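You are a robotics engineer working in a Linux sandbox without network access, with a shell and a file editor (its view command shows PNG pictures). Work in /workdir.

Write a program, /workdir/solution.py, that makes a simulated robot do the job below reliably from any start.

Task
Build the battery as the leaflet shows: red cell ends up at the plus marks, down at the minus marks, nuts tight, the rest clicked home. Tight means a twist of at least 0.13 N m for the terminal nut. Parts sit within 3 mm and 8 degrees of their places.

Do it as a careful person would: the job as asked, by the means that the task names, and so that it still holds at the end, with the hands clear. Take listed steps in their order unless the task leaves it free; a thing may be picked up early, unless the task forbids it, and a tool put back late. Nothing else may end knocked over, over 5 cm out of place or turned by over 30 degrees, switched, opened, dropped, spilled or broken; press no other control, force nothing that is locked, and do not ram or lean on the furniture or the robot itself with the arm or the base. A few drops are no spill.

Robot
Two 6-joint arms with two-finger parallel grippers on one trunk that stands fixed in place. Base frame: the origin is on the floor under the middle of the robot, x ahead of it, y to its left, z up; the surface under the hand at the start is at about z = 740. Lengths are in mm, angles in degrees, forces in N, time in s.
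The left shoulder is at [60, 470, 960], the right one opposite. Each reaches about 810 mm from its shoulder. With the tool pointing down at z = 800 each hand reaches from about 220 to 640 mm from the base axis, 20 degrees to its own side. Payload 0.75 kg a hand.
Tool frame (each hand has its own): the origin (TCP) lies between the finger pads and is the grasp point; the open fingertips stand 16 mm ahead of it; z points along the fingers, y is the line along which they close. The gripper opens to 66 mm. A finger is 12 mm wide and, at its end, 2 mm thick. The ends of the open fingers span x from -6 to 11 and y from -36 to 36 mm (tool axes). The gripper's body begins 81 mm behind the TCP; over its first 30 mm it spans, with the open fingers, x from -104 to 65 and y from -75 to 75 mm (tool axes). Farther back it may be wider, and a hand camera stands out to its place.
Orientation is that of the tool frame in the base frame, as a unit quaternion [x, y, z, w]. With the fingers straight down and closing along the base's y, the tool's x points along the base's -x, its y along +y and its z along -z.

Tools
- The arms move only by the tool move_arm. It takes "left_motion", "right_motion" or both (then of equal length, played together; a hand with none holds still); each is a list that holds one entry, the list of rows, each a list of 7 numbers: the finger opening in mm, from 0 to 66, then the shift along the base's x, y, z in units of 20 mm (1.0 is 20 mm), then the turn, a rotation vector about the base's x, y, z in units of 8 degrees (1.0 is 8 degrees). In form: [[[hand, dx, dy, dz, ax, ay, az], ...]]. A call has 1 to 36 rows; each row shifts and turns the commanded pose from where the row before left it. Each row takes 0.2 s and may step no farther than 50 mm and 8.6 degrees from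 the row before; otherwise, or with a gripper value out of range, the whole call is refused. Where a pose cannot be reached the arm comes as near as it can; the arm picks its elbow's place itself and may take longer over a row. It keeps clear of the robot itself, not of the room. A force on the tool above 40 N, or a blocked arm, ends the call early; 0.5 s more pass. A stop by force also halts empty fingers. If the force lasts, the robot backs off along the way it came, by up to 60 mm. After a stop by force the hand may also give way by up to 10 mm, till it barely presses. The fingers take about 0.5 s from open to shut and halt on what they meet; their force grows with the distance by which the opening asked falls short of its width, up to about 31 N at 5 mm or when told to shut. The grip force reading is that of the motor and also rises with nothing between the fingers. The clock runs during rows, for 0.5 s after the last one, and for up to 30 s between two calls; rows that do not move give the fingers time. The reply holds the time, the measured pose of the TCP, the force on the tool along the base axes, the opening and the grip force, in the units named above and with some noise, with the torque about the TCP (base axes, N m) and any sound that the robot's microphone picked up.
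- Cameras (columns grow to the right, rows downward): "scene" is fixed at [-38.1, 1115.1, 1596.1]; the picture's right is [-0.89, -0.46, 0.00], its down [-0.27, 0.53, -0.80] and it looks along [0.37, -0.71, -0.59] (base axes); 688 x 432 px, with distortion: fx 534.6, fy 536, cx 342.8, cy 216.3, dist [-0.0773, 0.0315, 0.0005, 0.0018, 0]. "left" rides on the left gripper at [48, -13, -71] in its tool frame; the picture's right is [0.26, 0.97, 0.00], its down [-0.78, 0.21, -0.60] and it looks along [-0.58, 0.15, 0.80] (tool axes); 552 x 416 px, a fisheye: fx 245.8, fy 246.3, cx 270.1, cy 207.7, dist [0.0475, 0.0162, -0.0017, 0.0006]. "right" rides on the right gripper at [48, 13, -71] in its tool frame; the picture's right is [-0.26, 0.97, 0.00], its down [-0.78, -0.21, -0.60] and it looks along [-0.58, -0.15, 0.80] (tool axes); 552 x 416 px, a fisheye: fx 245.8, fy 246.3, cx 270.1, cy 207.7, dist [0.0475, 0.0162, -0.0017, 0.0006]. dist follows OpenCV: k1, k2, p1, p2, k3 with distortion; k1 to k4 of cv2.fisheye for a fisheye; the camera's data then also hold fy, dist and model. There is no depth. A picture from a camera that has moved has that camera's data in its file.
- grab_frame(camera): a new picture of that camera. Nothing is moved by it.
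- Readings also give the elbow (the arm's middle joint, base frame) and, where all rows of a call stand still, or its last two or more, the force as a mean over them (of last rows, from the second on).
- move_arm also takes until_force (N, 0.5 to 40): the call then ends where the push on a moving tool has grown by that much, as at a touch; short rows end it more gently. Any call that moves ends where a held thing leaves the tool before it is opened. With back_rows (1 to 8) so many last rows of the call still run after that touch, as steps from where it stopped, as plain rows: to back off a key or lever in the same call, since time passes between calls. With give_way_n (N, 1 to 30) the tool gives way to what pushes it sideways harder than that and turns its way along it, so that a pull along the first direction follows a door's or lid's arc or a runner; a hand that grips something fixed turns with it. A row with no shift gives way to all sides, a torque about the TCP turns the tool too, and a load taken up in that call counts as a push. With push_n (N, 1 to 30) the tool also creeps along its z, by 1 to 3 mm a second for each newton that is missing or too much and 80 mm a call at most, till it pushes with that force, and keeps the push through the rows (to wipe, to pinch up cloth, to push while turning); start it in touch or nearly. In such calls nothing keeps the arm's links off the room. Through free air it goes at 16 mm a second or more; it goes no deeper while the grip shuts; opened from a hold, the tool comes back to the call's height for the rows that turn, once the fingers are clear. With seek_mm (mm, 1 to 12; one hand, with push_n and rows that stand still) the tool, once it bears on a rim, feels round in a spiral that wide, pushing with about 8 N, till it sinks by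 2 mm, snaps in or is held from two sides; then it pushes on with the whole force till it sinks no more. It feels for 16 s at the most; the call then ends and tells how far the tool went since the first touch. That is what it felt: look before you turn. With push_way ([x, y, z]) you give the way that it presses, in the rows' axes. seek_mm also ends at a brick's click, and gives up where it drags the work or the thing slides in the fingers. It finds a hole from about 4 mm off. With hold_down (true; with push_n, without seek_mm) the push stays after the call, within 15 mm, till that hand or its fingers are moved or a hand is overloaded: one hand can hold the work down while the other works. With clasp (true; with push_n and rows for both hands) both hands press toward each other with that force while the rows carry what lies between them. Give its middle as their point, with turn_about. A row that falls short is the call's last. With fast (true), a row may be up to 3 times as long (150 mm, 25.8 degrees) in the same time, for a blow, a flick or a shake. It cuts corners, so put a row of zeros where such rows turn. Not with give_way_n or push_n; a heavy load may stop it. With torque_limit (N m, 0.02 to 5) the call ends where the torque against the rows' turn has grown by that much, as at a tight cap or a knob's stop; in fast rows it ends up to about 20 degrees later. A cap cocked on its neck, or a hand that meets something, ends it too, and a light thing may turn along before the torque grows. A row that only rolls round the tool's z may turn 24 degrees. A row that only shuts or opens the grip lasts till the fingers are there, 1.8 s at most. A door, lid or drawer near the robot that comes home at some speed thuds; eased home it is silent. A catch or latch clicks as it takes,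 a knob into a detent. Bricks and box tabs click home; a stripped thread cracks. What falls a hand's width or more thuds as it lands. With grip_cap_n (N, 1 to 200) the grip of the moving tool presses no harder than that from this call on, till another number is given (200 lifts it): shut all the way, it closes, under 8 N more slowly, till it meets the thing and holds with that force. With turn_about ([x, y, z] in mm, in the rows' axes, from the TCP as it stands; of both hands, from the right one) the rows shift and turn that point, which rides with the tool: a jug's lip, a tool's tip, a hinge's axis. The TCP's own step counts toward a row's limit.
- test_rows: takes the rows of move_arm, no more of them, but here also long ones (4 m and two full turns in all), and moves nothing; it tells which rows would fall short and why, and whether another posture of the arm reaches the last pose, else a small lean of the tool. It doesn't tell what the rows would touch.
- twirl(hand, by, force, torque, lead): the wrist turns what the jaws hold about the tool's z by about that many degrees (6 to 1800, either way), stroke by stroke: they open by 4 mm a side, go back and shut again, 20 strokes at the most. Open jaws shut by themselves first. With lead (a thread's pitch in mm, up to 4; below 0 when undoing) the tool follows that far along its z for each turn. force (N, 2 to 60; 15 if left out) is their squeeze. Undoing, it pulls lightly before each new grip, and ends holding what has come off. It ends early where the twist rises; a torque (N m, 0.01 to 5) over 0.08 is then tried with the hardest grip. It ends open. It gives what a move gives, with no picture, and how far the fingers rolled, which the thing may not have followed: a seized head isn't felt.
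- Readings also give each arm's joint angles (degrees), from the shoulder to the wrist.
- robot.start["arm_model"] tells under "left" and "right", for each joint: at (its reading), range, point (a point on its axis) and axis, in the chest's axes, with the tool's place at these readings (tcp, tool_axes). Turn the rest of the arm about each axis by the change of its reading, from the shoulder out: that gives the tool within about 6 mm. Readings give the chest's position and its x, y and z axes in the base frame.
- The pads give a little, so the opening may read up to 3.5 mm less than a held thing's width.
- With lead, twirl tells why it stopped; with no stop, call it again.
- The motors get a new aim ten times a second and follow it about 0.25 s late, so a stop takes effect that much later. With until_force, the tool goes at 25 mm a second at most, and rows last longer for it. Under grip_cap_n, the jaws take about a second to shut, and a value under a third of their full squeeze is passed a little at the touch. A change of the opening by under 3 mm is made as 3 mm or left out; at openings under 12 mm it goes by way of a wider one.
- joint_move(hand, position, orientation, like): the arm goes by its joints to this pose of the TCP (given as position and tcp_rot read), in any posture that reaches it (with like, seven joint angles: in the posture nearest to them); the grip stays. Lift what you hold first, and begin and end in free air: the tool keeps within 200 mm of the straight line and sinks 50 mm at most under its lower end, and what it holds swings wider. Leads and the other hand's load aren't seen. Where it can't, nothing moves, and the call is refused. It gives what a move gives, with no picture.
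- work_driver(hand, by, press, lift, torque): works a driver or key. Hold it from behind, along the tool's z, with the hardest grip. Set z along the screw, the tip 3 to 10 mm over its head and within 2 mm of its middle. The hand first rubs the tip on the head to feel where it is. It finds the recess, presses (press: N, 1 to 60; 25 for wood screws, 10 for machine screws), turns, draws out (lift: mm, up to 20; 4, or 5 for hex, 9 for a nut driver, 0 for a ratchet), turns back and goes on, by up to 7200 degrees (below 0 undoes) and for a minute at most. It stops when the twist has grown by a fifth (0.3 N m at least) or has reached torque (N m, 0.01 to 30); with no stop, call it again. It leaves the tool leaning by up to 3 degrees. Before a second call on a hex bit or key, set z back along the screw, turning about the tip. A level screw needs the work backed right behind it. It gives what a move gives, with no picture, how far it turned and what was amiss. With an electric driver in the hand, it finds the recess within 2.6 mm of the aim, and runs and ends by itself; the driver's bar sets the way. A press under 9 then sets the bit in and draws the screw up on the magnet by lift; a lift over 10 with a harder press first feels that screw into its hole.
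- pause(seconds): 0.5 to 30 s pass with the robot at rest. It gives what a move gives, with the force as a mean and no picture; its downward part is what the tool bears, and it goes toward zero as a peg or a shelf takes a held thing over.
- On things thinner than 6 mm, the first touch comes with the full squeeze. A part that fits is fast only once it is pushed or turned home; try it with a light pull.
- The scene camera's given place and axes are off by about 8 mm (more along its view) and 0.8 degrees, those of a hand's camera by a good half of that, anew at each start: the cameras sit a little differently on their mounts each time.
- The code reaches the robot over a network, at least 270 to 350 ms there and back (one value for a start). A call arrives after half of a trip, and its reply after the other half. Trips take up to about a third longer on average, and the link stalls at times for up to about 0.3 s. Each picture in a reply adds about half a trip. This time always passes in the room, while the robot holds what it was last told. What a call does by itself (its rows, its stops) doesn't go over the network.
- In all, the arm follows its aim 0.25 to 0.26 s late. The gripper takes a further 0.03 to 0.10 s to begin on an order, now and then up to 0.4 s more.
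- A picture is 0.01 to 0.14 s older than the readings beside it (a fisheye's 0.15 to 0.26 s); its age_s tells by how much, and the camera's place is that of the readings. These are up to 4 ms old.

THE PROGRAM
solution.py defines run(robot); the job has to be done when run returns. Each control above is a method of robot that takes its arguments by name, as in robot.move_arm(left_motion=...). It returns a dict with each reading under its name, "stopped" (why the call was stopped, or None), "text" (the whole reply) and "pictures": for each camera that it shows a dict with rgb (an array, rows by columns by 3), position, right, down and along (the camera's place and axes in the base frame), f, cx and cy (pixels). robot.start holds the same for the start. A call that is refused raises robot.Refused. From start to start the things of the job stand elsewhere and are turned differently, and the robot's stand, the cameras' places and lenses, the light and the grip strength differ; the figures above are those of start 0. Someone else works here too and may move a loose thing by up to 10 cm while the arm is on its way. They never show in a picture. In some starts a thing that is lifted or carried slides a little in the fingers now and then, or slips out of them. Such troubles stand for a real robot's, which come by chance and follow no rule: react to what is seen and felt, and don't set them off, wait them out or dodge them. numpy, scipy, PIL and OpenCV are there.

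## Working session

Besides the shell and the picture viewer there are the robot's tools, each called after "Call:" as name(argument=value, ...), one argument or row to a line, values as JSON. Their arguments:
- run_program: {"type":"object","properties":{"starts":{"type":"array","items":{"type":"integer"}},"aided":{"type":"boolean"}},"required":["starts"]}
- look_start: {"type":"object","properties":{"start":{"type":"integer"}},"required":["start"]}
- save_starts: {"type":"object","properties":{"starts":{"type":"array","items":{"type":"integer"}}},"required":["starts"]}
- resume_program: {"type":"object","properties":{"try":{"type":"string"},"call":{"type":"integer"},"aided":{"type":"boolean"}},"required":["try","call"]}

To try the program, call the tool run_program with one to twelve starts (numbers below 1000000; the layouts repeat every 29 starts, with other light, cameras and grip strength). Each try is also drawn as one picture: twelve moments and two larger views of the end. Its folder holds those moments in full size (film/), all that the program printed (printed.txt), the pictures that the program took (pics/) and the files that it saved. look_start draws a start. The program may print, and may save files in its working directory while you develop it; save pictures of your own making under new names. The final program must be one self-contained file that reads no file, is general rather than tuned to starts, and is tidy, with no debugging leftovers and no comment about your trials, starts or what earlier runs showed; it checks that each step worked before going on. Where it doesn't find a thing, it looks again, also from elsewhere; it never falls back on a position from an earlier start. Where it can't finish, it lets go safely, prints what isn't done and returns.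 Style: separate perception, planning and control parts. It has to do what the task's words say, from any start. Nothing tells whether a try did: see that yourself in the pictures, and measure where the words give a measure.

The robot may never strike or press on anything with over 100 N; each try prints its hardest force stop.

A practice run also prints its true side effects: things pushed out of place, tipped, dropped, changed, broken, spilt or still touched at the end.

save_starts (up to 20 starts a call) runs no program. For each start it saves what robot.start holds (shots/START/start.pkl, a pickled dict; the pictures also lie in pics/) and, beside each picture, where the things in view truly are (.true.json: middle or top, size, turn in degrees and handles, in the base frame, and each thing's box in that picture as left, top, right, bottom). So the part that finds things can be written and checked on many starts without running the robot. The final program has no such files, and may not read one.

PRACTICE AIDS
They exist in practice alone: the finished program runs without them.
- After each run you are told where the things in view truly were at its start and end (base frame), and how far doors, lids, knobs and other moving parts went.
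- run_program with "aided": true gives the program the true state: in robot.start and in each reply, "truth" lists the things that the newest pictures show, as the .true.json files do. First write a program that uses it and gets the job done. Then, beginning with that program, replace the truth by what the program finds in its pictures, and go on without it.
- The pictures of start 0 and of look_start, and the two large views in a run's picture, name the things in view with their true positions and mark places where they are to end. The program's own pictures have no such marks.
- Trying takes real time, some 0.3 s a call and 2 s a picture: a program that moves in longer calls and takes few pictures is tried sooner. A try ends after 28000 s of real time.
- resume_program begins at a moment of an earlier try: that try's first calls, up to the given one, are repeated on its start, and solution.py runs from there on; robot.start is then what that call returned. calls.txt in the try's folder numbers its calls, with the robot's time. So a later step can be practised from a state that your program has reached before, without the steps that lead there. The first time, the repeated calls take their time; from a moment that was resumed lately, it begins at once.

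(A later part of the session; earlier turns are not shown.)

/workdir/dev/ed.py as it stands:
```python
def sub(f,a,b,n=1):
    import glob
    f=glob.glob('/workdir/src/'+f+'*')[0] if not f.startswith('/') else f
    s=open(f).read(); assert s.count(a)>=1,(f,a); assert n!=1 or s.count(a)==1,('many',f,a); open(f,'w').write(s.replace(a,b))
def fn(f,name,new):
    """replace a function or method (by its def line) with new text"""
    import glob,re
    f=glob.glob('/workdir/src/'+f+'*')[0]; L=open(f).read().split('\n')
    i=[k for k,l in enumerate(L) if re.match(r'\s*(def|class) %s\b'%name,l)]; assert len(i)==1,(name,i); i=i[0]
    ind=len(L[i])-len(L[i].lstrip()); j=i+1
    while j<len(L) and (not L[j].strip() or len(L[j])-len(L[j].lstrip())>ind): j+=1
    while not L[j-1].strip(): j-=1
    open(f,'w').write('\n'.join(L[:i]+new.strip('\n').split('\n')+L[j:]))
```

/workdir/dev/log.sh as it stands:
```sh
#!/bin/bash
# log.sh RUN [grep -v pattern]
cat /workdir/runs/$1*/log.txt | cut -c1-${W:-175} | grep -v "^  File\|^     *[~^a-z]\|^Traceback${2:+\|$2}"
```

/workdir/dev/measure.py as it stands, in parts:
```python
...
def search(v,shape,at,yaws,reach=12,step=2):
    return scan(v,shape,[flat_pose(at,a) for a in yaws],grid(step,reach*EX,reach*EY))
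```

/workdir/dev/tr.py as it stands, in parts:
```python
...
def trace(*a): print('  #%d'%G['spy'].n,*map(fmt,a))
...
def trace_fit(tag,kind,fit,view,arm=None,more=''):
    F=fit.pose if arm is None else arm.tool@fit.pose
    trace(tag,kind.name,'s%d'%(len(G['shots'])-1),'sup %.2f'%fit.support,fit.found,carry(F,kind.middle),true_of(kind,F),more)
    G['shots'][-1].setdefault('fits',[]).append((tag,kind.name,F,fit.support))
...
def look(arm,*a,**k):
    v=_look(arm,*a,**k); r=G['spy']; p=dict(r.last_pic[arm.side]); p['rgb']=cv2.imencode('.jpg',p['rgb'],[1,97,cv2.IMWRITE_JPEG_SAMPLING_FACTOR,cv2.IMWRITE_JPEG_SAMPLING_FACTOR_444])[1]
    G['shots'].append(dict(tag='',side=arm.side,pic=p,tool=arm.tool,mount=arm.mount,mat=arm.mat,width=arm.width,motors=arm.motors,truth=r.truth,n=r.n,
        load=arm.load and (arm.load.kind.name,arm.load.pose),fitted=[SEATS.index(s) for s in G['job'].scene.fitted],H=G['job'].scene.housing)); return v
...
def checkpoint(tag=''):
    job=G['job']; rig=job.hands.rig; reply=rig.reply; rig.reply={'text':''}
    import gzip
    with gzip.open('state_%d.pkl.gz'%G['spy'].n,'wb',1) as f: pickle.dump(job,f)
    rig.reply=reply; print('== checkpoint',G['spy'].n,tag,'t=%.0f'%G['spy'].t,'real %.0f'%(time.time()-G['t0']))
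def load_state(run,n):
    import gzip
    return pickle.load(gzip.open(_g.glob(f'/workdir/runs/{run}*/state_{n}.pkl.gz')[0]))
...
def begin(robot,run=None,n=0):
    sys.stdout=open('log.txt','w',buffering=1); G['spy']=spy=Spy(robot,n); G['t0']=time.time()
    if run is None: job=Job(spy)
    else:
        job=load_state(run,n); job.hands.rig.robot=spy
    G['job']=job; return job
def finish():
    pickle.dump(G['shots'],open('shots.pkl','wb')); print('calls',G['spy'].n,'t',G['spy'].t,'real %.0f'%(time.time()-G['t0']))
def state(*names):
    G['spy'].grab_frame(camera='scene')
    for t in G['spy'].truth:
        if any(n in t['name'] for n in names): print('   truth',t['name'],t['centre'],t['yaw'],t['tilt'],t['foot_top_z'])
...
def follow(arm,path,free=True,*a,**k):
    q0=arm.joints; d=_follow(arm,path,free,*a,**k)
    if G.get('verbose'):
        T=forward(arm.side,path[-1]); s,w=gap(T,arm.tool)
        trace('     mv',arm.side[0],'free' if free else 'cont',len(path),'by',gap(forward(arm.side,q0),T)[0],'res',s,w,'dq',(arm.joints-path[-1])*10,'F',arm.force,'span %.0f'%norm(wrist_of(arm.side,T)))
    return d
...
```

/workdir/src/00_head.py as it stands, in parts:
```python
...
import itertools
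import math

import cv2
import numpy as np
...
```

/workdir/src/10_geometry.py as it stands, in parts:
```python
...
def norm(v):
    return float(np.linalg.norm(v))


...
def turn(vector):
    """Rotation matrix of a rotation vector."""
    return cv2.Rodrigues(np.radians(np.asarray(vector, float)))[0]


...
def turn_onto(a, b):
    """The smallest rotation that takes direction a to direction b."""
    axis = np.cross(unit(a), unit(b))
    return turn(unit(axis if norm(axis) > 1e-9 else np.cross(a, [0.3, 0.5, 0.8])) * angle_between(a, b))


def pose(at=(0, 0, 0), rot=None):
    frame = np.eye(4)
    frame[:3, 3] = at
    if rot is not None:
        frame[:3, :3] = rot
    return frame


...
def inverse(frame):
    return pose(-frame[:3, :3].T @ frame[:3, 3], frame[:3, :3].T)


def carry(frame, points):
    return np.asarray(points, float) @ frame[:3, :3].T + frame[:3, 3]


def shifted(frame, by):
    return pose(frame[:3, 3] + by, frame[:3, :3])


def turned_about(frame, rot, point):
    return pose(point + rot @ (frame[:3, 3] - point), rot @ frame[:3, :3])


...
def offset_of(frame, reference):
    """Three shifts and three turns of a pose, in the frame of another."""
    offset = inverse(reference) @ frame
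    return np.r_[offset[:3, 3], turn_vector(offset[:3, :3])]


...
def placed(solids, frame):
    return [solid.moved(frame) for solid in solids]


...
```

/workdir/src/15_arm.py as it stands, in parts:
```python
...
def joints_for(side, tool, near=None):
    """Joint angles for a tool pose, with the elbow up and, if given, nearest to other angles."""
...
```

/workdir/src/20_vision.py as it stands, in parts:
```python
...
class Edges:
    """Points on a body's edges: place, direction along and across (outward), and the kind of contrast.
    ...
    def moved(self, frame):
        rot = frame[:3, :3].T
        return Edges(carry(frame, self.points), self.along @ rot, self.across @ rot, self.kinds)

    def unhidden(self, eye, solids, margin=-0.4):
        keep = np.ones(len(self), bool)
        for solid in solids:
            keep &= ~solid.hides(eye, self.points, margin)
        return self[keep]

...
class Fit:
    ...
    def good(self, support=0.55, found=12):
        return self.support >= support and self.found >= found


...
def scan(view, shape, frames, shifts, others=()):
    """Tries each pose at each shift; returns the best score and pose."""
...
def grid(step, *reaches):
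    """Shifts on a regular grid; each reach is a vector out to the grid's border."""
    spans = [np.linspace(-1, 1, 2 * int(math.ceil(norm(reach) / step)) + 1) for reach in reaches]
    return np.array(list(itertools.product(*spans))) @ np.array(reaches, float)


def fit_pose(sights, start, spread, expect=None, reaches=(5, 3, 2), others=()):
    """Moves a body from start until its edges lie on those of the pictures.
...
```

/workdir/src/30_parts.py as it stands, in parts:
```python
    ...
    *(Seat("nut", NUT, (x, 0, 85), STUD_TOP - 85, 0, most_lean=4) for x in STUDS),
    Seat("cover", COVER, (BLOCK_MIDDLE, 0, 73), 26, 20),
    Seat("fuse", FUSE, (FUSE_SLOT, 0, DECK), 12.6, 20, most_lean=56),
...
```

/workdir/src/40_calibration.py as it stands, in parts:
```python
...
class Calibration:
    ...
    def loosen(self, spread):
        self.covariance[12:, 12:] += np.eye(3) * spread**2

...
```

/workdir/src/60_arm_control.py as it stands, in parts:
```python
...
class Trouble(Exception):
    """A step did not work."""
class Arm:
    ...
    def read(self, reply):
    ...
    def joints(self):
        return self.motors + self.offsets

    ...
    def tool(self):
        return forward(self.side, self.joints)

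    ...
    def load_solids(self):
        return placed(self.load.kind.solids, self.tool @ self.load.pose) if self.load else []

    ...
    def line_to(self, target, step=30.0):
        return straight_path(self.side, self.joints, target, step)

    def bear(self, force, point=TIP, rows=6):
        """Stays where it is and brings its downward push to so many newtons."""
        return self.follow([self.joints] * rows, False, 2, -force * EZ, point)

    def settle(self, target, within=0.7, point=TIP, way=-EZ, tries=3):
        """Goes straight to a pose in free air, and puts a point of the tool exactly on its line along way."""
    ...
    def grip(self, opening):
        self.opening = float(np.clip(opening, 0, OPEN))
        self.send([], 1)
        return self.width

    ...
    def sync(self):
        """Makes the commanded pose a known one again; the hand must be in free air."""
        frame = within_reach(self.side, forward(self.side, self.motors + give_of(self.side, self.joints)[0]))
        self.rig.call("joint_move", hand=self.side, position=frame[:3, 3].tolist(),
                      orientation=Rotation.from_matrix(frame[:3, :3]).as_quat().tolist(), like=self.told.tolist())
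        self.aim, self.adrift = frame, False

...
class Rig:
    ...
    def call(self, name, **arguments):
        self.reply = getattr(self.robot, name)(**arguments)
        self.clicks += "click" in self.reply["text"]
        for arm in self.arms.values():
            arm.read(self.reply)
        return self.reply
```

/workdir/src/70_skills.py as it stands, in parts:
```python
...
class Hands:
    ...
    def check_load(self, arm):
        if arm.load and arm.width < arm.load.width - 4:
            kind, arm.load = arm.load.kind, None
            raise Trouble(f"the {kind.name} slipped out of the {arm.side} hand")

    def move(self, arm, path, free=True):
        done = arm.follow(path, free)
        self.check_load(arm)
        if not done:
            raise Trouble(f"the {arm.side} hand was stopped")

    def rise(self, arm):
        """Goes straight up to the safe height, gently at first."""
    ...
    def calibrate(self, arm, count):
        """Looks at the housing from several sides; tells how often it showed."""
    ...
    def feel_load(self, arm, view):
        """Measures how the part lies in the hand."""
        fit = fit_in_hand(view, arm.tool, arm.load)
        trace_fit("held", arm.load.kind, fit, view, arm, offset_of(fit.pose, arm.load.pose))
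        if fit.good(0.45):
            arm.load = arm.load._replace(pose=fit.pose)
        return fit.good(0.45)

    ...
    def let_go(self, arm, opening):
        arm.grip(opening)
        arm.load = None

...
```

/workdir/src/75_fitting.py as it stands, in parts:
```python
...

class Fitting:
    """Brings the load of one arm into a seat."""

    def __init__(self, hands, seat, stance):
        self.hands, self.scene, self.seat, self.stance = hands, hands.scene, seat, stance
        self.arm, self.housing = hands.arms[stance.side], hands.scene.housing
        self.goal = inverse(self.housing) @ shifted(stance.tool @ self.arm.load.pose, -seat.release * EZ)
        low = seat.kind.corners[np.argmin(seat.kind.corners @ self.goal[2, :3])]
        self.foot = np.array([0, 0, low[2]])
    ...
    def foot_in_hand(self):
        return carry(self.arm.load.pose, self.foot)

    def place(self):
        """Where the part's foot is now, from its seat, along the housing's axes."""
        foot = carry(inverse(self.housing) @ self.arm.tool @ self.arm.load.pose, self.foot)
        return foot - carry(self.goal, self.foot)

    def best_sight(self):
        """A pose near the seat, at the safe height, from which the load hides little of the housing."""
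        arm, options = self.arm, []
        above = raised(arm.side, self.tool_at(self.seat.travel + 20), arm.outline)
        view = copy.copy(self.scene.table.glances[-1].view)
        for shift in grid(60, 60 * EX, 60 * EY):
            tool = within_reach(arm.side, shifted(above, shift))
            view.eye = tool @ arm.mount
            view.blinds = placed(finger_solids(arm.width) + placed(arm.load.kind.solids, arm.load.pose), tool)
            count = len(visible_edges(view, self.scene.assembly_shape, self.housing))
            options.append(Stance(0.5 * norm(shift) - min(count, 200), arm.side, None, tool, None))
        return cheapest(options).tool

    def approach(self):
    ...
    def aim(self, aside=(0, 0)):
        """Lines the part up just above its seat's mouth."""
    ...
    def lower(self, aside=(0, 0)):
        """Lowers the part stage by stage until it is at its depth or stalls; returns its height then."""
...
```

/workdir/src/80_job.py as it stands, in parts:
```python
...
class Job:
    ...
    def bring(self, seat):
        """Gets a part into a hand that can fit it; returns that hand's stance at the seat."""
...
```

View /workdir/start0/pics/000_scene.png

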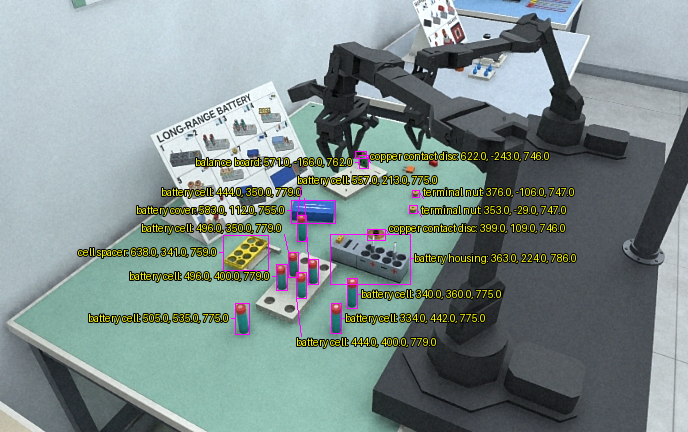

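```bash
cd /workdir; cat >> src/75_fitting.py <<'EOF'

    def insert(self):
        """Gets the part into its seat's mouth and down as far as it goes freely, feeling round if it catches."""
        for aside in SEARCH:
            self.aim(aside)
            if self.lower(aside) < max(self.seat.travel - 4, self.seat.release + 6):
                return
            self.hands.move(self.arm, self.arm.line_to(self.tool_at(self.seat.travel + 5, aside), 5))
        raise Trouble(f"the {self.seat.name} does not go into its seat")


class Screwing:
    """Turns the nut that a hand has set on its stud, stroke by stroke, until it is tight."""

    def __init__(self, fitting):
        self.hands, self.scene, self.seat = fitting.hands, fitting.scene, fitting.seat
        self.arm, self.housing = fitting.arm, fitting.housing
        self.point = np.array([*fitting.foot_in_hand()[:2], TIP[2]])
        self.upright = turn_onto(self.arm.tool[:3, 2], -EZ) @ self.arm.tool[:3, :3] @ turn(-EZ * self.arm.joints[5])
        self.turned = 0.0

    def tool_at(self, roll):
        rot = self.upright @ turn(EZ * roll)
        return pose(carry(self.housing, [*self.seat.pose[:2, 3], STUD_TOP]) - rot @ self.point, rot)

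    def path_to(self, roll):
        q, path = self.arm.joints, []
        for between in np.linspace(q[5], roll, int(abs(roll - q[5]) / 8.3) + 2)[1:]:
            q = joints_for(self.arm.side, self.tool_at(between), q)
            path.append(q)
        return path

    def stroke(self, push):
        """Turns the nut; tells whether it began to resist."""
        before = self.arm.joints[5]
        free = self.arm.follow(self.path_to(STROKE), False, 0, -push * EZ, self.point, torque_limit=0.12)
        self.turned += self.arm.joints[5] - before
        return not free

    def tighten(self):
        """Turns on by small steps; tells whether the twist got high enough."""
        arm = self.arm
        for _ in range(10):
            if arm.joints[5] > JOINT_HIGH[5] - 12:
                break
            arm.follow(self.path_to(arm.joints[5] + 5), False, 3)
            trace("twist", arm.joints[5], arm.width, 100 * arm.moment[2])
            if abs(arm.moment[2]) > TIGHT_READING:
                return True
        return False

    def regrip(self):
        arm = self.arm
        self.hands.let_go(arm, 38)
        if arm.adrift:
            arm.sync()
        self.point = np.array([2.5, 0, TIP[2]])
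        self.hands.move(arm, self.path_to(-STROKE))
        view = arm.look()
        nut = shifted(self.seat.pose, max(NUT_START - self.turned / 360 * NUT_LEAD, 0) * EZ)
        shape = functools.partial(self.scene.assembly_shape, also=[(NUT, nut)])
        fit = fit_pose([(view, shape)], self.housing, [3, 3, 1, 0.4, 0.4, 2], reaches=(10, 6, 3, 2))
        trace_fit("regrip", HOUSING, fit, view, None, offset_of(fit.pose, self.housing))
        if fit.good(0.45, 25):
            self.housing = fit.pose
        arm.settle(self.tool_at(-STROKE), 1.0, self.point, 0 * EZ)
        if not 15 < arm.grip(0) < 22:
            raise Trouble("the nut is not on its stud")

    def run(self):
        for stroke in range(MOST_STROKES):
            resists = self.stroke(4 if stroke == 0 else 0)
            trace("stroke", resists, self.turned, carry(self.arm.tool, self.point) - carry(self.tool_at(0), self.point), self.arm.force, 100 * self.arm.moment[2])
            if resists and self.tighten():
                self.hands.let_go(self.arm, 38)
                return
            self.regrip()
        raise Trouble("the nut does not get tight")
EOF
cd dev; python3 - <<'EOF'
from ed import *
sub('75','class Fitting:','''SEARCH = np.array([(0, 0), (0, 0), (1.2, 0), (-1.2, 0), (0, 1.2), (0, -1.2), (0, 0)])
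NUT_START, NUT_LEAD, STROKE, MOST_STROKES = 5.0, 0.8, 140.0, 16
TIGHT_READING = 0.3  # N m, of which about 0.1 are the wrist's own friction


class Fitting:''')
fn('48','assembly_shape','''
    def assembly_shape(self, eye, also=()):
        bodies = self.bodies() + list(also)
        solids = [placed(kind.solids, frame) for kind, frame in bodies]
        edges = Edges()
        for index, (kind, frame) in enumerate(bodies):
            others = itertools.chain(*solids[:index], *solids[index + 1:])
            edges += kind.shape(carry(inverse(frame), eye)).moved(frame).unhidden(eye, others, 0.7)
        return edges
''')
EOF
cd ..; cat > solution.py <<'EOF'
import sys; sys.path.insert(0,'/workdir/dev')
from tr import *
def run(robot):
  job=begin(robot,'026',538); H=job.hands
  try:
    for i in (11,12):
        seat=SEATS[i]; st=job.bring(seat); f=Fitting(H,seat,st); f.approach(); f.insert(); checkpoint('nut lowered')
        s=Screwing(f); s.run(); job.scene.fitted.append(seat); H.rise(f.arm); job.scene.calibration.loosen(5); H.calibrate(f.arm,1)
        state('nut','hous'); checkpoint('nut done')
    seat=SEATS[13]; st=job.bring(seat); f=Fitting(H,seat,st); f.approach(); f.aim(); checkpoint('cover aimed')
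    f.lower(); state('cover','hous')
    for F in (5,10,15,20,25,30):
        f.arm.bear(F,f.foot_in_hand(),3); trace('bear',F,f.place(),f.arm.force,H.rig.clicks); state('cover')
        if H.rig.clicks: break
    f.arm.bear(0,f.foot_in_hand(),3); H.let_go(f.arm,66); H.rise(f.arm); H.look(f.arm); state('cover','hous'); checkpoint('cover')
  except Exception: traceback.print_exc(file=sys.stdout)
  finally: finish()
EOF
ls runs/026*/ | head -20
```

```text
calls.txt
film
film.png
log.txt
pics
printed.txt
shots.pkl
solution.py
state_477.pkl.gz
state_491.pkl.gz
state_500.pkl.gz
state_516.pkl.gz
state_529.pkl.gz
state_538.pkl.gz
state_550.pkl.gz
state_566.pkl.gz
state_571.pkl.gz
```

Call:
resume_program(
  try="026_start25",
  call=538,
  aided=true,
)

```text
start 25: the program ran to its end; ended at 1437 s after 144 calls; force stops 0; side effects: none; picture: runs/030_start25/film.png
truly, at the start (base frame, mm): battery housing middle [383.0, 101.0, 786.0], turned 170.0 degrees; battery cell middle [476.0, 463.0, 775.0], turned -38.0 degrees; battery cell middle [366.0, 320.0, 775.0], turned -148.0 degrees; battery cell middle [444.0, 300.0, 779.0], turned -90.0 degrees; battery cell middle [602.0, 119.0, 775.0], turned 85.0 degrees; battery cell middle [496.0, 400.0, 779.0], turned -90.0 degrees; battery cell middle [496.0, 350.0, 779.0], turned -90.0 degrees; battery cell middle [496.0, 300.0, 779.0], turned -90.0 degrees; battery cell middle [572.0, 75.0, 775.0], turned 132.0 degrees; cell spacer middle [592.0, 414.0, 746.0], turned 31.0 degrees; copper contact disc middle [498.0, -9.0, 746.0], turned -165.0 degrees; copper contact disc middle [421.0, -377.0, 746.0], turned 65.0 degrees; terminal nut middle [398.0, -69.0, 747.0], turned -89.0 degrees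; terminal nut middle [423.0, -129.0, 761.0], turned 166.0 degrees; battery cover middle [329.0, -69.0, 755.0], turned -71.0 degrees; balance board middle [500.0, -257.0, 762.0], turned -90.0 degrees
truly, at the end (base frame, mm): battery housing middle [256.0, -14.0, 786.0], turned -122.0 degrees; battery cell middle [256.0, 10.0, 779.0], turned -140.0 degrees; battery cell middle [278.0, -4.0, 779.0], turned -109.0 degrees; battery cell middle [293.0, 21.0, 779.0], turned -33.0 degrees; battery cell middle [306.0, 42.0, 779.0], turned -23.0 degrees; battery cell middle [265.0, -25.0, 779.0], turned -168.0 degrees; battery cell middle [242.0, -12.0, 779.0], turned 116.0 degrees; battery cell middle [271.0, 34.0, 779.0], turned 116.0 degrees; battery cell middle [284.0, 56.0, 779.0], turned 136.0 degrees; cell spacer middle [275.0, 16.0, 810.0], turned -122.0 degrees; copper contact disc middle [289.0, 39.0, 819.0], turned 175.0 degrees; copper contact disc middle [261.0, -7.0, 819.0], turned 46.0 degrees; terminal nut middle [289.0, 38.0, 832.0], turned -119.0 degrees; terminal nut middle [423.0, -129.0, 761.0], turned 166.0 degrees; battery cover middle [495.0, -469.0, 755.0], turned -179.0 degrees; balance board middle [500.0, -257.0, 762.0], turned -90.0 degrees
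```

```bash
cd /workdir; W=200 dev/log.sh 030
```

```text
  #540 look nut s0 sup 0.93 41 [395.3 -69.3 746.0] err [-2.7 -0.3 -1.0] tilt 0/0 
  #542 again nut s1 sup 0.91 40 [394.8 -67.6 746.4] err [-3.2 1.4 -0.6] tilt 0/0 
  #542 pick 0.9 right 33 [0.0 0.0 -1.0]
  #544 hover nut s2 sup 0.80 35 [394.4 -68.2 748.0] err [-3.6 0.8 1.0] tilt 0/0 
  #547 grip 18.3 19 [0.9 0.0 3.5 0.0 0.2 0.2]
  #549 held nut s3 sup 0.83 30 [393.5 -69.6 859.9] err [-4.5 0.4 0.9] tilt 0/1 [0.1 0.0 0.3 0.3 -0.5 -0.0]
  #552 held nut s4 sup 0.74 29 [263.9 29.9 866.2] err [-4.1 0.9 1.2] tilt 1/0 [-0.0 -0.0 0.2 0.1 -0.5 0.0]
  #552 housing right 0.88 254 [-0.3 -0.2 1.1 -0.1 0.4 0.2] H [266.9 -31.3 -88.7] off [-0.5 -0.4 0.1 1.6 1.6 -0.7]
  #554 held nut s5 sup 0.72 28 [263.4 31.1 847.6] err [-4.6 1.1 1.6] tilt 0/1 [-0.1 -0.1 0.2 -0.1 -0.2 0.0]
  #554 aim housing s5 sup 0.81 236 [266.4 -31.2 787.0] err [-3.6 1.8 1.0] tilt 0/0 yaw 0.2 [-0.2 -0.3 0.0 0.1 -0.0 -0.1]
  #554 aim [-0.9 -1.6 14.2] [0.0 0.1 0.1]
  #558 held nut s6 sup 0.64 25 [264.6 29.4 843.1] err [-4.4 1.4 1.1] tilt 0/1 [-0.1 -0.1 0.2 -0.2 0.1 0.0]
  #558 aim housing s6 sup 0.83 213 [266.7 -31.1 786.8] err [-3.3 1.9 0.8] tilt 0/0 yaw 0.3 [-0.2 0.2 -0.2 -0.1 0.1 0.1]
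  #558 aim [1.0 -0.7 9.8] [-0.5 0.0 0.0]
  #562 held nut s7 sup 0.64 25 [265.6 28.4 845.5] err [-4.4 1.4 1.5] tilt 0/1 [-0.1 -0.1 0.1 -0.3 0.2 0.0]
  #562 aim housing s7 sup 0.84 218 [266.7 -31.2 787.0] err [-3.3 1.8 1.0] tilt 1/0 yaw 0.3 [0.1 0.0 0.2 0.1 0.1 -0.0]
  #562 aim [1.7 0.3 11.9] [-0.8 0.3 0.0]
  #566 lower 6.7 [-0.5 1.7 9.7] F [0.6 1.3 2.8]
  #567 lower 2.7 [-0.2 2.4 6.5] F [-0.3 -0.9 4.2]
  #568 lower -0.5 [-0.4 2.5 6.4] F [0.7 -1.3 8.3]
  #569 lower 3.4 [-0.4 2.5 6.5] F [-2.3 -8.1 4.2]
  #570 lower 3.5 [-0.3 2.3 6.4] F [-1.8 -7.2 8.0]
  #572 held nut s8 sup 0.64 25 [266.6 29.8 845.8] err [-4.4 0.8 -0.2] tilt 1/2 [0.4 0.4 0.4 0.1 -0.1 -0.0]
  #572 aim housing s8 sup 0.81 207 [267.1 -31.8 785.6] err [-3.9 1.2 -0.4] tilt 0/0 yaw -0.1 [1.1 0.6 -1.4 0.3 -0.6 0.6]
  #572 aim [0.1 1.9 14.2] [0.7 0.3 -0.8]
  #576 held nut s9 sup 0.62 24 [265.0 30.9 842.4] err [-4.0 0.9 1.4] tilt 1/1 [0.0 -0.0 0.1 0.2 -0.1 -0.0]
  #576 aim housing s9 sup 0.76 193 [267.6 -31.3 786.4] err [-3.4 1.7 0.4] tilt 1/0 yaw -0.1 [-0.4 0.7 0.8 0.2 -0.1 0.0]
  #576 aim [-0.4 0.0 10.0] [0.4 0.1 0.3]
  #577 lower 3.0 [-0.3 0.2 5.8] F [-1.5 -5.9 4.8]
  #578 lower -1.2 [-0.5 0.3 5.8] F [0.8 0.0 11.1]
  #579 lower 2.8 [-0.5 0.3 5.8] F [-2.9 -6.7 7.3]
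  #580 lower 2.8 [-0.6 0.3 5.8] F [-1.1 -4.1 10.9]
== checkpoint 580 nut lowered t=1158 real 60
  #581 stroke False 134.1 [-0.1 0.6 -1.8] [3.1 6.0 -0.4] 5.0
  #585 regrip housing s10 sup 0.83 212 [267.8 -30.2 786.1] err [-3.2 2.8 0.1] tilt 0/0 yaw -0.1 [-1.2 -0.1 -0.3 -0.3 0.1 -0.0]
  #589 stroke False 413.5 [-1.0 1.1 -1.9] [1.9 6.1 -4.0] 6.0
  #593 regrip housing s11 sup 0.83 204 [267.3 -29.7 786.3] err [-3.7 2.3 0.3] tilt 0/0 yaw -0.1 [-0.5 -0.6 0.2 -0.2 -0.1 0.0]
  #598 stroke False 693.1 [0.1 -0.6 -1.3] [3.8 8.6 -0.3] 12.0
  #602 regrip housing s12 sup 0.84 217 [267.4 -29.9 786.4] err [-3.6 2.1 0.4] tilt 0/0 yaw -0.2 [0.2 0.1 0.1 0.0 0.1 -0.1]
  #606 stroke False 972.8 [-0.1 -0.4 -1.8] [2.9 3.8 -4.3] 12.0
  #610 regrip housing s13 sup 0.86 224 [267.3 -30.2 786.6] err [-3.7 1.8 0.6] tilt 0/0 yaw -0.1 [0.2 -0.0 0.2 0.1 0.0 0.1]
  #615 stroke False 1252.3 [-0.2 -0.7 0.2] [4.3 10.8 -0.5] 10.0
  #619 regrip housing s14 sup 0.84 220 [268.0 -30.4 786.6] err [-3.0 2.6 0.6] tilt 0/0 yaw -0.1 [0.2 0.6 0.0 -0.0 0.1 0.0]
  #624 stroke False 1532.1 [-1.4 1.9 -1.1] [5.5 11.8 -0.3] 9.0
  #628 regrip housing s15 sup 0.84 218 [267.7 -30.1 786.7] err [-3.3 2.9 0.7] tilt 0/0 yaw -0.1 [-0.3 -0.3 0.1 -0.1 -0.1 0.0]
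  #630 stroke False 1811.2 [-0.1 0.1 -0.3] [4.0 10.5 0.0] 7.0
  #634 regrip housing s16 sup 0.83 211 [268.2 -29.5 786.4] err [-2.8 2.5 0.4] tilt 0/0 yaw -0.2 [-0.6 0.5 -0.3 -0.0 0.1 -0.1]
  #636 stroke False 2090.6 [-0.2 0.8 0.8] [2.4 4.1 0.0] 13.0
  #640 regrip housing s17 sup 0.85 207 [268.0 -28.9 786.7] err [-4.0 3.1 0.7] tilt 0/0 yaw 0.4 [-0.6 -0.3 0.3 -0.0 -0.1 -0.4]
   #645 move_arm 1375.0 stopped in row 20 (right hand): the torque grew by the amount asked; the commanded pose is now the measured one ['stopped in row 20 (right hand): the torque grew by the amount 
  #645 stroke True 2232.2 [-0.3 -0.8 0.4] [-2.6 -3.8 -2.9] -15.0
  #646 twist 7.1 18.3 22.0
  #647 twist 11.9 18.3 22.0
  #648 twist 16.5 18.3 27.0
  #649 twist 21.6 18.3 26.0
  #650 twist 26.7 18.3 29.0
  #651 twist 31.7 18.3 24.0
  #652 twist 36.7 18.6 25.0
  #653 twist 42.1 18.6 23.0
  #654 twist 46.9 18.6 27.0
  #655 twist 52.3 18.6 26.0
  #659 regrip housing s18 sup 0.11 27 [268.6 -29.7 786.8] err [20.6 -4.7 0.8] tilt 0/0 yaw 31.3 [0.8 0.6 0.2 -0.0 0.0 -0.1]
   #664 move_arm 1408.4 stopped in row 3 (right hand): the torque grew by the amount asked; the commanded pose is now the measured one ['stopped in row 3 (right hand): the torque grew by the amount as
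  #664 stroke True 2247.1 [0.8 -2.7 -0.6] [-1.2 -4.3 -1.0] -11.0
  #665 twist -120.2 18.3 21.0
   #666 move_arm 1411.9 stopped in row 4 (right hand): the held thing left the tool; the commanded pose is now the measured one ['stopped in row 4 (right hand): the held thing left the tool; the comma
  #666 twist -115.4 0.0 2.0
  #667 twist -110.2 0.0 6.0
  #668 twist -104.8 0.0 10.0
  #669 twist -99.4 0.0 6.0
  #670 twist -93.7 0.0 10.0
  #671 twist -87.9 0.0 4.0
  #672 twist -82.3 0.0 5.0
  #673 twist -76.6 0.0 7.0
  #674 twist -70.4 0.0 5.0
  #678 regrip housing s19 sup 0.13 35 [267.9 -26.0 786.9] err [13.9 -8.0 0.9] tilt 0/0 yaw 34.5 [-2.8 -0.0 0.2 -0.1 -0.0 0.1]
lib.Trouble: the nut is not on its stud
calls 682 t 1437.2 real 406
```

```bash
cd /workdir/dev; python3 - <<'EOF'
from ed import *
fn('75','tighten','''
    def tighten(self, push):
        """Turns on by small steps, pressing the housing onto the table; returns the highest twist read."""
        arm, twists = self.arm, [0.0]
        arm.bear(push, self.point, 2)
        while max(twists) < TIGHT_READING and len(twists) < 14 and sum(twist > 0.2 for twist in twists) < 6:
            arm.follow(self.path_to(arm.joints[5] + 5), False, 3, -push * EZ, self.point)
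            twists.append(arm.moment[2] if arm.width > 15 else 0.0)
            trace("twist", arm.joints[5], arm.width, 100 * arm.moment[2], arm.force, carry(arm.tool, self.point)[2] - TABLE)
        arm.bear(0, self.point, 2)
        return max(twists)
''')
fn('75','regrip','''
    def regrip(self):
        """Opens, turns back, finds the nut and the housing again and shuts."""
        arm = self.arm
        self.hands.let_go(arm, 38)
        if arm.adrift:
            arm.sync()
        self.point = np.array([2.5, 0, TIP[2]])
        self.hands.move(arm, self.path_to(-STROKE))
        view = arm.look()
        nut = shifted(self.seat.pose, max(NUT_START - self.turned / 360 * NUT_LEAD, 0) * EZ)
        shape = functools.partial(self.scene.assembly_shape, also=[(NUT, nut)])
        stud = carry(self.housing, self.seat.pose[:3, 3])
        for swings in ([0], range(-45, 6, 3)):
            frames = [turned_about(self.housing, turn(EZ * swing), stud) for swing in swings]
            start = scan(view, shape, frames, grid(2, 6 * EX, 6 * EY))[1]
            fit = fit_pose([(view, shape)], start, [3, 3, 1, 0.4, 0.4, 2], reaches=(6, 3, 2))
            trace_fit("regrip", HOUSING, fit, view, None, offset_of(fit.pose, self.housing))
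            if fit.good(0.5, 25):
                self.housing = fit.pose
                break
        arm.settle(self.tool_at(-STROKE), 1.0, self.point, 0 * EZ)
        if not 15 < arm.grip(0) < 22:
            raise Trouble("the nut is not on its stud")
''')
fn('75','run','''
    def run(self):
        push = 9
        for stroke in range(MOST_STROKES):
            resists = self.stroke(4 if stroke == 0 else 0)
            trace("stroke", resists, self.turned, carry(self.arm.tool, self.point) - carry(self.tool_at(0), self.point), self.arm.force, 100 * self.arm.moment[2])
            self.regrip()
            if resists:
                checkpoint("resists")
                if self.tighten(push) > (TIGHT_READING if push < 12 else TIGHT_READING - 0.05):
                    self.hands.let_go(self.arm, 38)
                    return
                push = 14
                self.regrip()
        raise Trouble("the nut does not get tight")
''')
fn('75','insert','''
    def insert(self):
        """Gets the part into its seat's mouth and down as far as it goes freely, feeling round if it catches."""
        for aside in SEARCH:
            self.aim(aside)
            if self.lower(aside) < self.seat.travel - 4:
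                return
            self.measure()
            if self.seat.kind is NUT and norm(self.place()[:2]) < 1.0:
                return
            self.hands.move(self.arm, self.arm.line_to(self.tool_at(self.seat.travel + 5, aside), 5))
        raise Trouble(f"the {self.seat.name} does not go into its seat")
''')
fn('75','aim','''
    def measure(self):
        """Finds the part and the housing in one picture."""
        view = self.arm.look()
        self.hands.feel_load(self.arm, view)
        fit = fit_pose([(view, self.scene.assembly_shape)], self.housing, [1.5, 1.5, 1, 0.4, 0.4, 0.6],
                       others=self.arm.load_solids())
        trace_fit("aim", HOUSING, fit, view, None, offset_of(fit.pose, self.housing))
        if fit.good(0.45, 25):
            self.housing = fit.pose
        trace("place", self.place())

    def aim(self, aside=(0, 0)):
        """Lines the part up just above its seat's mouth."""
        arm = self.arm
        for _ in range(3):
            self.measure()
            target = self.tool_at(self.seat.travel + 3, aside)
            if norm(self.place()[:2] - aside) < 0.6 and norm(gap(target, arm.tool)[1]) < 1:
                break
            arm.settle(target, 0.5, self.foot_in_hand())
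            self.hands.check_load(arm)
''')
sub('/workdir/dev/tr.py',"def load_state(run,n):","lib.checkpoint=checkpoint\ndef load_state(run,n):")
EOF
cd ..; cat > solution.py <<'EOF'
import sys; sys.path.insert(0,'/workdir/dev')
from tr import *
def run(robot):
  job=begin(robot,'030',580); H=job.hands
  try:
    for i in (11,12):
        seat=SEATS[i]
        if i==11:
            arm=job.arms['right']; f=Fitting(H,seat,Stance(0,'right',None,arm.tool,0)); f.measure()
        else:
            st=job.bring(seat); f=Fitting(H,seat,st); f.approach(); f.insert(); checkpoint('nut lowered')
        s=Screwing(f); s.run(); job.scene.fitted.append(seat); H.rise(f.arm); job.scene.calibration.loosen(5); H.calibrate(f.arm,1)
        state('nut','hous'); checkpoint('nut done')
    seat=SEATS[13]; st=job.bring(seat); f=Fitting(H,seat,st); f.approach(); f.aim(); checkpoint('cover aimed')
    f.lower(); state('cover','hous')
    for F in (5,10,15,20,25,30):
        f.arm.bear(F,f.foot_in_hand(),3); trace('bear',F,f.place(),f.arm.force,H.rig.clicks); state('cover')
        if H.rig.clicks: break
    f.arm.bear(0,f.foot_in_hand(),3); H.let_go(f.arm,66); H.rise(f.arm); H.look(f.arm); state('cover','hous'); checkpoint('cover')
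  except Exception: traceback.print_exc(file=sys.stdout)
  finally: finish()
EOF
```

```text
(no output)
```

Call:
resume_program(
  try="030_start25",
  call=580,
  aided=true,
)

```text
start 25: the program ran to its end; ended at 1817 s after 256 calls; force stops 0; side effects: none; picture: runs/031_start25/film.png
truly, at the start (base frame, mm): battery housing middle [383.0, 101.0, 786.0], turned 170.0 degrees; battery cell middle [476.0, 463.0, 775.0], turned -38.0 degrees; battery cell middle [366.0, 320.0, 775.0], turned -148.0 degrees; battery cell middle [444.0, 300.0, 779.0], turned -90.0 degrees; battery cell middle [602.0, 119.0, 775.0], turned 85.0 degrees; battery cell middle [496.0, 400.0, 779.0], turned -90.0 degrees; battery cell middle [496.0, 350.0, 779.0], turned -90.0 degrees; battery cell middle [496.0, 300.0, 779.0], turned -90.0 degrees; battery cell middle [572.0, 75.0, 775.0], turned 132.0 degrees; cell spacer middle [592.0, 414.0, 746.0], turned 31.0 degrees; copper contact disc middle [498.0, -9.0, 746.0], turned -165.0 degrees; copper contact disc middle [421.0, -377.0, 746.0], turned 65.0 degrees; terminal nut middle [398.0, -69.0, 747.0], turned -89.0 degrees; terminal nut middle [423.0, -129.0, 761.0], turned 166.0 degrees; battery cover middle [329.0, -69.0, 755.0], turned -71.0 degrees; balance board middle [500.0, -257.0, 762.0], turned -90.0 degrees
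truly, at the end (base frame, mm): battery housing middle [270.0, -33.0, 786.0], turned -93.0 degrees; battery cell middle [286.0, 41.0, 779.0], turned 6.0 degrees; battery cell middle [261.0, 42.0, 779.0], turned 165.0 degrees; cell spacer middle [272.0, 2.0, 810.0], turned -93.0 degrees; terminal nut middle [273.0, 29.0, 832.0], turned -90.0 degrees; battery cover middle [272.0, 2.0, 827.0], turned -92.0 degrees; socket cap middle [558.0, -136.0, 748.0], turned 65.0 degrees; cell holder middle [469.0, 325.0, 749.0], turned -90.0 degrees; fittings holder middle [473.0, -189.0, 750.0], turned -90.0 degrees; spacer rest middle [590.0, 305.0, 746.0], turned -90.0 degrees
```

```bash
cd /workdir; W=170 dev/log.sh 031 "regrip\|held nut\|aim hous"
```

```text
  #581 place [0.9 -0.3 -0.4]
  #582 stroke False 134.1 [-0.5 1.1 -1.8] [3.7 9.1 -0.4] 7.0
  #589 stroke False 413.8 [-0.9 1.1 0.5] [3.4 6.9 -4.2] 11.0
  #595 stroke False 692.8 [-0.2 0.7 -0.5] [3.7 8.4 0.3] 11.0
  #603 stroke False 972.2 [-0.4 0.6 -0.9] [2.9 10.1 -2.9] 8.0
  #612 stroke False 1250.9 [-0.4 -0.8 -1.0] [4.0 7.2 -4.8] 10.0
  #618 stroke False 1529.9 [-0.0 -0.2 0.2] [4.3 10.0 0.3] 7.0
  #627 stroke False 1809.1 [0.6 -1.4 -1.6] [3.4 8.8 -0.6] 9.0
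  #636 stroke False 2088.3 [0.6 -1.6 -2.0] [4.0 8.9 -1.4] 5.0
   #645 move_arm 1382.9 stopped in row 21 (right hand): the torque grew by the amount asked; the commanded pose is now the measured one ['stopped in row 21 (right hand): 
  #645 stroke True 2234.1 [-1.9 -0.9 -0.9] [-1.2 -4.6 -2.2] -15.0
== checkpoint 653 resists t=1397 real 235
  #655 twist -134.4 18.6 -3.0 [-2.2 -5.8 8.3] 92.5
  #656 twist -128.9 18.3 9.0 [-1.6 -4.7 7.4] 92.1
  #657 twist -123.9 18.3 22.0 [0.2 -2.2 7.8] 91.9
  #658 twist -118.8 18.3 28.0 [0.1 -0.8 8.1] 91.8
  #659 twist -113.9 18.6 26.0 [0.3 -0.7 8.0] 91.8
  #660 twist -109.0 18.6 33.0 [-1.8 -6.3 5.8] 91.8
  #665 housing right 0.90 345 [-1.2 1.2 -0.1 0.9 -0.4 -1.9] H [267.2 -30.0 -90.6] off [-0.5 -0.4 0.2 1.7 1.6 -0.8]
   truth battery housing [270.0, -31.0, 786.0] -90.0 0 [740.0, 832.0]
   truth terminal nut [270.0, 31.0, 832.0] -88.0 0 [825.0, 839.0]
   truth terminal nut [423.0, -129.0, 761.0] 166.0 0 [754.0, 768.0]
== checkpoint 666 nut done t=1416 real 259
  #668 look nut s11 sup 0.95 42 [418.9 -127.2 757.7] err [-4.1 1.8 -3.3] tilt 1/0 
  #670 again nut s12 sup 0.95 41 [419.4 -128.7 760.0] err [-3.6 0.3 -1.0] tilt 1/0 
  #670 pick 0.0 right 33 [0.0 0.0 -1.0]
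  #672 hover nut s13 sup 0.86 38 [419.0 -128.3 762.5] err [-4.0 0.7 1.5] tilt 1/0 
  #675 grip 19.5 19 [0.8 -0.3 1.1 0.0 0.0 0.2]
  #679 housing right 0.93 255 [0.6 -0.6 0.7 0.5 0.1 -0.1] H [266.6 -30.4 -90.6] off [-0.6 -0.4 0.2 1.7 1.6 -0.8]
  #681 place [0.4 0.6 17.7]
  #684 place [-0.4 -0.1 10.5]
  #685 lower 3.5 [-1.0 0.4 4.9] F [0.5 -0.2 6.7]
  #686 lower -1.5 [-1.4 0.7 4.7] F [-1.6 -1.9 12.4]
  #687 lower 1.7 [-1.3 0.5 4.7] F [-1.3 -3.7 9.9]
  #688 lower 1.7 [-1.4 0.6 4.6] F [-0.9 0.1 13.6]
  #689 place [-0.7 -0.4 4.9]
== checkpoint 689 nut lowered t=1455 real 299
  #690 stroke False 133.0 [-0.4 1.0 0.5] [2.2 4.2 3.3] 10.0
  #697 stroke False 412.2 [-0.0 -0.2 -0.1] [2.4 2.6 0.2] 5.0
  #703 stroke False 691.0 [-0.4 -0.3 -0.2] [3.9 5.0 -0.6] 7.0
  #709 stroke False 970.0 [-0.5 0.5 -0.5] [3.2 7.6 0.3] 9.0
  #718 stroke False 1249.2 [-0.6 1.6 0.5] [4.4 8.1 -0.4] 10.0
  #727 stroke False 1528.8 [-0.5 2.1 1.3] [3.7 7.3 -1.4] 6.0
  #736 stroke False 1807.5 [1.2 -0.2 -0.2] [3.4 6.9 -0.7] 14.0
  #742 stroke False 2087.2 [-0.2 -0.4 -1.0] [1.0 1.8 -0.2] 5.0
   #748 move_arm 1676.7 stopped in row 29 (right hand): the torque grew by the amount asked; the commanded pose is now the measured one ['stopped in row 29 (right hand): 
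  #748 stroke True 2308.0 [1.0 0.4 -0.3] [0.5 0.0 0.1] -18.0
== checkpoint 755 resists t=1691 real 609
  #757 twist -135.5 18.6 13.0 [-0.4 -1.8 9.5] 91.2
  #758 twist -130.8 18.6 17.0 [0.8 -0.6 0.3] 91.2
  #759 twist -126.2 18.6 18.0 [0.7 -0.7 -0.1] 91.2
  #760 twist -121.5 18.6 19.0 [-0.3 -2.6 0.2] 91.2
  #761 twist -117.0 18.6 21.0 [1.7 1.1 1.6] 91.2
  #762 twist -112.3 18.6 22.0 [0.8 0.5 1.2] 91.2
  #763 twist -107.8 18.6 24.0 [-0.7 -4.0 0.2] 91.2
  #764 twist -103.4 18.6 23.0 [1.4 1.1 1.5] 91.2
  #765 twist -98.9 18.6 25.0 [-1.9 -6.1 9.1] 91.1
  #766 twist -94.3 18.6 30.0 [-1.2 -2.6 10.3] 90.9
   #773 move_arm 1719.4 stopped in row 2 (right hand): the torque grew by the amount asked; the commanded pose is now the measured one ['stopped in row 2 (right hand): th
  #773 stroke True 2310.4 [-0.2 -0.4 0.5] [-0.5 -1.1 0.7] -26.0
== checkpoint 778 resists t=1725 real 666
  #780 twist -136.2 18.3 20.0 [2.9 5.4 10.0] 91.9
  #781 twist -132.5 18.6 29.0 [1.9 3.1 7.8] 91.9
  #782 twist -128.5 18.9 31.0 [2.2 4.4 7.7] 91.4
  #787 housing right 0.82 369 [0.2 -0.2 -0.6 0.1 0.1 -2.2] H [266.3 -30.6 -92.7] off [-0.6 -0.4 0.2 1.7 1.6 -0.9]
   truth battery housing [270.0, -33.0, 786.0] -93.0 0 [740.0, 832.0]
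   truth terminal nut [273.0, 29.0, 832.0] -90.0 0 [825.0, 839.0]
   truth terminal nut [270.0, -25.0, 832.0] 66.0 0 [825.0, 839.0]
== checkpoint 788 nut done t=1739 real 689
  #790 look cover s31 sup 1.00 114 [490.6 -470.0 757.2] err [-4.4 -1.0 2.2] tilt 1/0 yaw -0.5 
  #792 again cover s32 sup 1.00 113 [489.2 -469.1 757.0] err [-5.8 -0.1 2.0] tilt 0/0 yaw -0.5 
  #792 pick 0.1 right 66.0 [0.0 -0.0 -1.0]
  #794 hover cover s33 sup 0.99 100 [489.9 -468.7 757.4] err [-5.1 0.3 2.4] tilt 0/0 yaw -0.4 
  #797 grip 53.7 55 [0.3 -0.9 -0.8 0.1 -0.0 0.5]
  #799 held cover s34 sup 0.99 89 [488.9 -469.6 870.3] err [-6.1 1.4 2.3] tilt 0/0 yaw 0.1 [0.3 -0.0 -0.0 -0.2 -0.2 -0.1]
  #801 held cover s35 sup 0.99 89 [329.3 4.1 876.3] err [-3.7 1.1 0.3] tilt 0/1 yaw 0.0 [-0.0 -0.1 0.0 -0.1 0.1 0.0]
  #801 housing right 0.78 149 [1.8 -0.8 0.4 -0.4 -0.6 -0.3] H [265.9 -31.4 -92.9] off [-0.6 -0.5 0.3 1.7 1.5 -0.8]
  #803 held cover s36 sup 0.99 89 [268.2 6.1 864.1] err [-4.8 1.1 1.1] tilt 0/1 yaw -0.3 [-0.0 -0.0 0.0 -0.0 0.0 -0.0]
  #803 place [-2.3 -0.4 36.1]
  #807 held cover s37 sup 0.99 89 [267.6 3.6 855.2] err [-4.4 0.6 1.2] tilt 1/1 yaw 0.2 [-0.0 0.0 0.0 0.0 0.0 0.0]
  #807 place [-0.4 -1.0 27.2]
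  #811 held cover s38 sup 0.99 89 [269.1 1.8 856.2] err [-3.9 0.8 0.2] tilt 1/1 yaw -0.3 [0.0 -0.0 -0.0 -0.0 0.0 -0.0]
  #811 place [1.4 0.7 28.3]
== checkpoint 813 cover aimed t=1787 real 727
  #814 lower 24.0 [-0.6 0.3 24.8] F [-0.1 -0.6 1.2]
  #815 lower 17.8 [-1.2 0.2 18.7] F [0.4 0.1 1.4]
  #816 lower 11.7 [-1.3 0.2 13.1] F [0.7 1.0 2.1]
  #817 lower 6.1 [-1.3 0.1 7.3] F [1.1 1.1 1.9]
  #818 lower 0.3 [-0.5 -0.4 1.5] F [-0.4 -1.0 2.4]
   truth battery housing [270.0, -33.0, 786.0] -93.0 0 [740.0, 832.0]
   truth battery cover [272.0, 2.0, 829.0] -93.0 1 [813.0, 845.0]
  #820 bear 5 [-0.6 -0.5 1.2] [0.0 -1.0 6.4] 0
   truth battery cover [272.0, 2.0, 828.0] -93.0 1 [812.0, 844.0]
  #822 bear 10 [-0.6 -0.5 1.0] [0.4 1.0 12.3] 0
   truth battery cover [272.0, 2.0, 828.0] -93.0 1 [812.0, 844.0]
   #824 move_arm 1802.7 None ['heard: snap']
  #824 bear 15 [-0.3 -0.2 -0.3] [1.8 3.5 17.5] 0
   truth battery cover [272.0, 2.0, 827.0] -92.0 1 [811.0, 843.0]
  #826 bear 20 [-0.3 -0.2 -0.3] [0.3 1.0 21.9] 0
   truth battery cover [272.0, 2.0, 827.0] -92.0 1 [812.0, 843.0]
  #828 bear 25 [-0.4 -0.3 -0.3] [-0.6 -2.4 25.6] 0
   truth battery cover [272.0, 2.0, 827.0] -92.0 1 [812.0, 843.0]
  #830 bear 30 [-0.4 -0.2 -0.5] [-0.3 -2.2 28.7] 0
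   truth battery cover [272.0, 2.0, 827.0] -92.0 1 [811.0, 843.0]
   truth battery housing [270.0, -33.0, 786.0] -93.0 0 [740.0, 832.0]
   truth battery cover [272.0, 2.0, 827.0] -92.0 1 [812.0, 843.0]
== checkpoint 836 cover t=1816 real 775
calls 836 t 1815.9 real 775
```

```bash
cd /workdir/dev; python3 - <<'EOF'
from ed import *
sub('60','''self.clicks += "click" in self.reply["text"]''','''self.clicks += bool(re.search(r"heard:.*(click|snap)", self.reply["text"]))''')
sub('00','import math\n','import math\nimport re\n')
sub('30','(BLOCK_MIDDLE, 0, 73), 26, 20)','(BLOCK_MIDDLE, 0, 72), 27, 20)')
sub('75','''    def tool_at(self, roll):
        rot = self.upright @ turn(EZ * roll)
        return pose(carry(self.housing, [*self.seat.pose[:2, 3], STUD_TOP]) - rot @ self.point, rot)
''','''    def tool_at(self, roll):
        rot = self.upright @ turn(EZ * roll)
        return pose(carry(self.housing, [*self.seat.pose[:2, 3], STUD_TOP]) - rot @ self.point, rot)

    def pressed_at(self, roll):
        """Joint angles with the hand rolled on, a hair lower than it is."""
        tool = self.tool_at(roll)
        tool[2, 3] = self.arm.tool[2, 3] - 0.5
        return joints_for(self.arm.side, tool, self.arm.joints)
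''')
sub('75','arm.follow(self.path_to(arm.joints[5] + 5), False, 3, -push * EZ, self.point)','arm.follow([self.pressed_at(arm.joints[5] + 5)], False, 3, -push * EZ, self.point)')
sub('75','                checkpoint("resists")\n','')
EOF
cd ..
cat > solution.py <<'EOF'
import sys; sys.path.insert(0,'/workdir/dev')
from tr import *
def run(robot):
  job=begin(robot,'031',836); H=job.hands
  try:
    job.scene.fitted.append(SEATS[13])
    for i in (14,15,16):
        seat=SEATS[i]; st=job.bring(seat); checkpoint('held'); f=Fitting(H,seat,st); f.approach(); f.insert(); checkpoint('in')
        c=H.rig.clicks
        for F in (5,10,15,20,25,30):
            f.arm.bear(F,f.foot_in_hand(),3); trace('bear',F,f.place(),f.arm.force,H.rig.clicks); f.measure()
            if H.rig.clicks>c: break
        f.arm.bear(0,f.foot_in_hand(),3); H.let_go(f.arm,f.arm.load.width+10); H.rise(f.arm); H.look(f.arm); state('fuse','board','cap','hous'); job.scene.fitted.append(seat); checkpoint('done')
  except Exception: traceback.print_exc(file=sys.stdout)
  finally: finish()
EOF
```

```text
(no output)
```

Call:
resume_program(
  try="031_start25",
  call=836,
  aided=true,
)

```text
start 25: the program ran to its end; ended at 1976 s after 77 calls; force stops 0; side effects: none; picture: runs/032_start25/film.png
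truly, at the start (base frame, mm): battery housing middle [383.0, 101.0, 786.0], turned 170.0 degrees; battery cell middle [476.0, 463.0, 775.0], turned -38.0 degrees; battery cell middle [366.0, 320.0, 775.0], turned -148.0 degrees; battery cell middle [444.0, 300.0, 779.0], turned -90.0 degrees; battery cell middle [602.0, 119.0, 775.0], turned 85.0 degrees; battery cell middle [496.0, 400.0, 779.0], turned -90.0 degrees; battery cell middle [496.0, 350.0, 779.0], turned -90.0 degrees; battery cell middle [496.0, 300.0, 779.0], turned -90.0 degrees; battery cell middle [572.0, 75.0, 775.0], turned 132.0 degrees; cell spacer middle [592.0, 414.0, 746.0], turned 31.0 degrees; copper contact disc middle [498.0, -9.0, 746.0], turned -165.0 degrees; copper contact disc middle [421.0, -377.0, 746.0], turned 65.0 degrees; terminal nut middle [398.0, -69.0, 747.0], turned -89.0 degrees; terminal nut middle [423.0, -129.0, 761.0], turned 166.0 degrees; battery cover middle [329.0, -69.0, 755.0], turned -71.0 degrees; balance board middle [500.0, -257.0, 762.0], turned -90.0 degrees
truly, at the end (base frame, mm): battery housing middle [270.0, -33.0, 786.0], turned -93.0 degrees; battery cell middle [284.0, -13.0, 779.0], turned -82.0 degrees; battery cell middle [285.0, 16.0, 779.0], turned -4.0 degrees; battery cell middle [286.0, 41.0, 779.0], turned 6.0 degrees; battery cell middle [282.0, -39.0, 779.0], turned -141.0 degrees; battery cell middle [261.0, 42.0, 779.0], turned 165.0 degrees; cell spacer middle [272.0, 2.0, 810.0], turned -93.0 degrees; battery cover middle [272.0, 2.0, 827.0], turned -92.0 degrees; blade fuse middle [384.0, -1.0, 744.0], turned 90.0 degrees; socket cap middle [558.0, -136.0, 748.0], turned 65.0 degrees; fittings holder middle [473.0, -189.0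, 750.0], turned -90.0 degrees; cell holder middle [469.0, 325.0, 749.0], turned -90.0 degrees; spacer rest middle [590.0, 305.0, 746.0], turned -90.0 degrees; battery leaflet middle [788.0, 168.0, 873.0], turned -85.0 degrees
```

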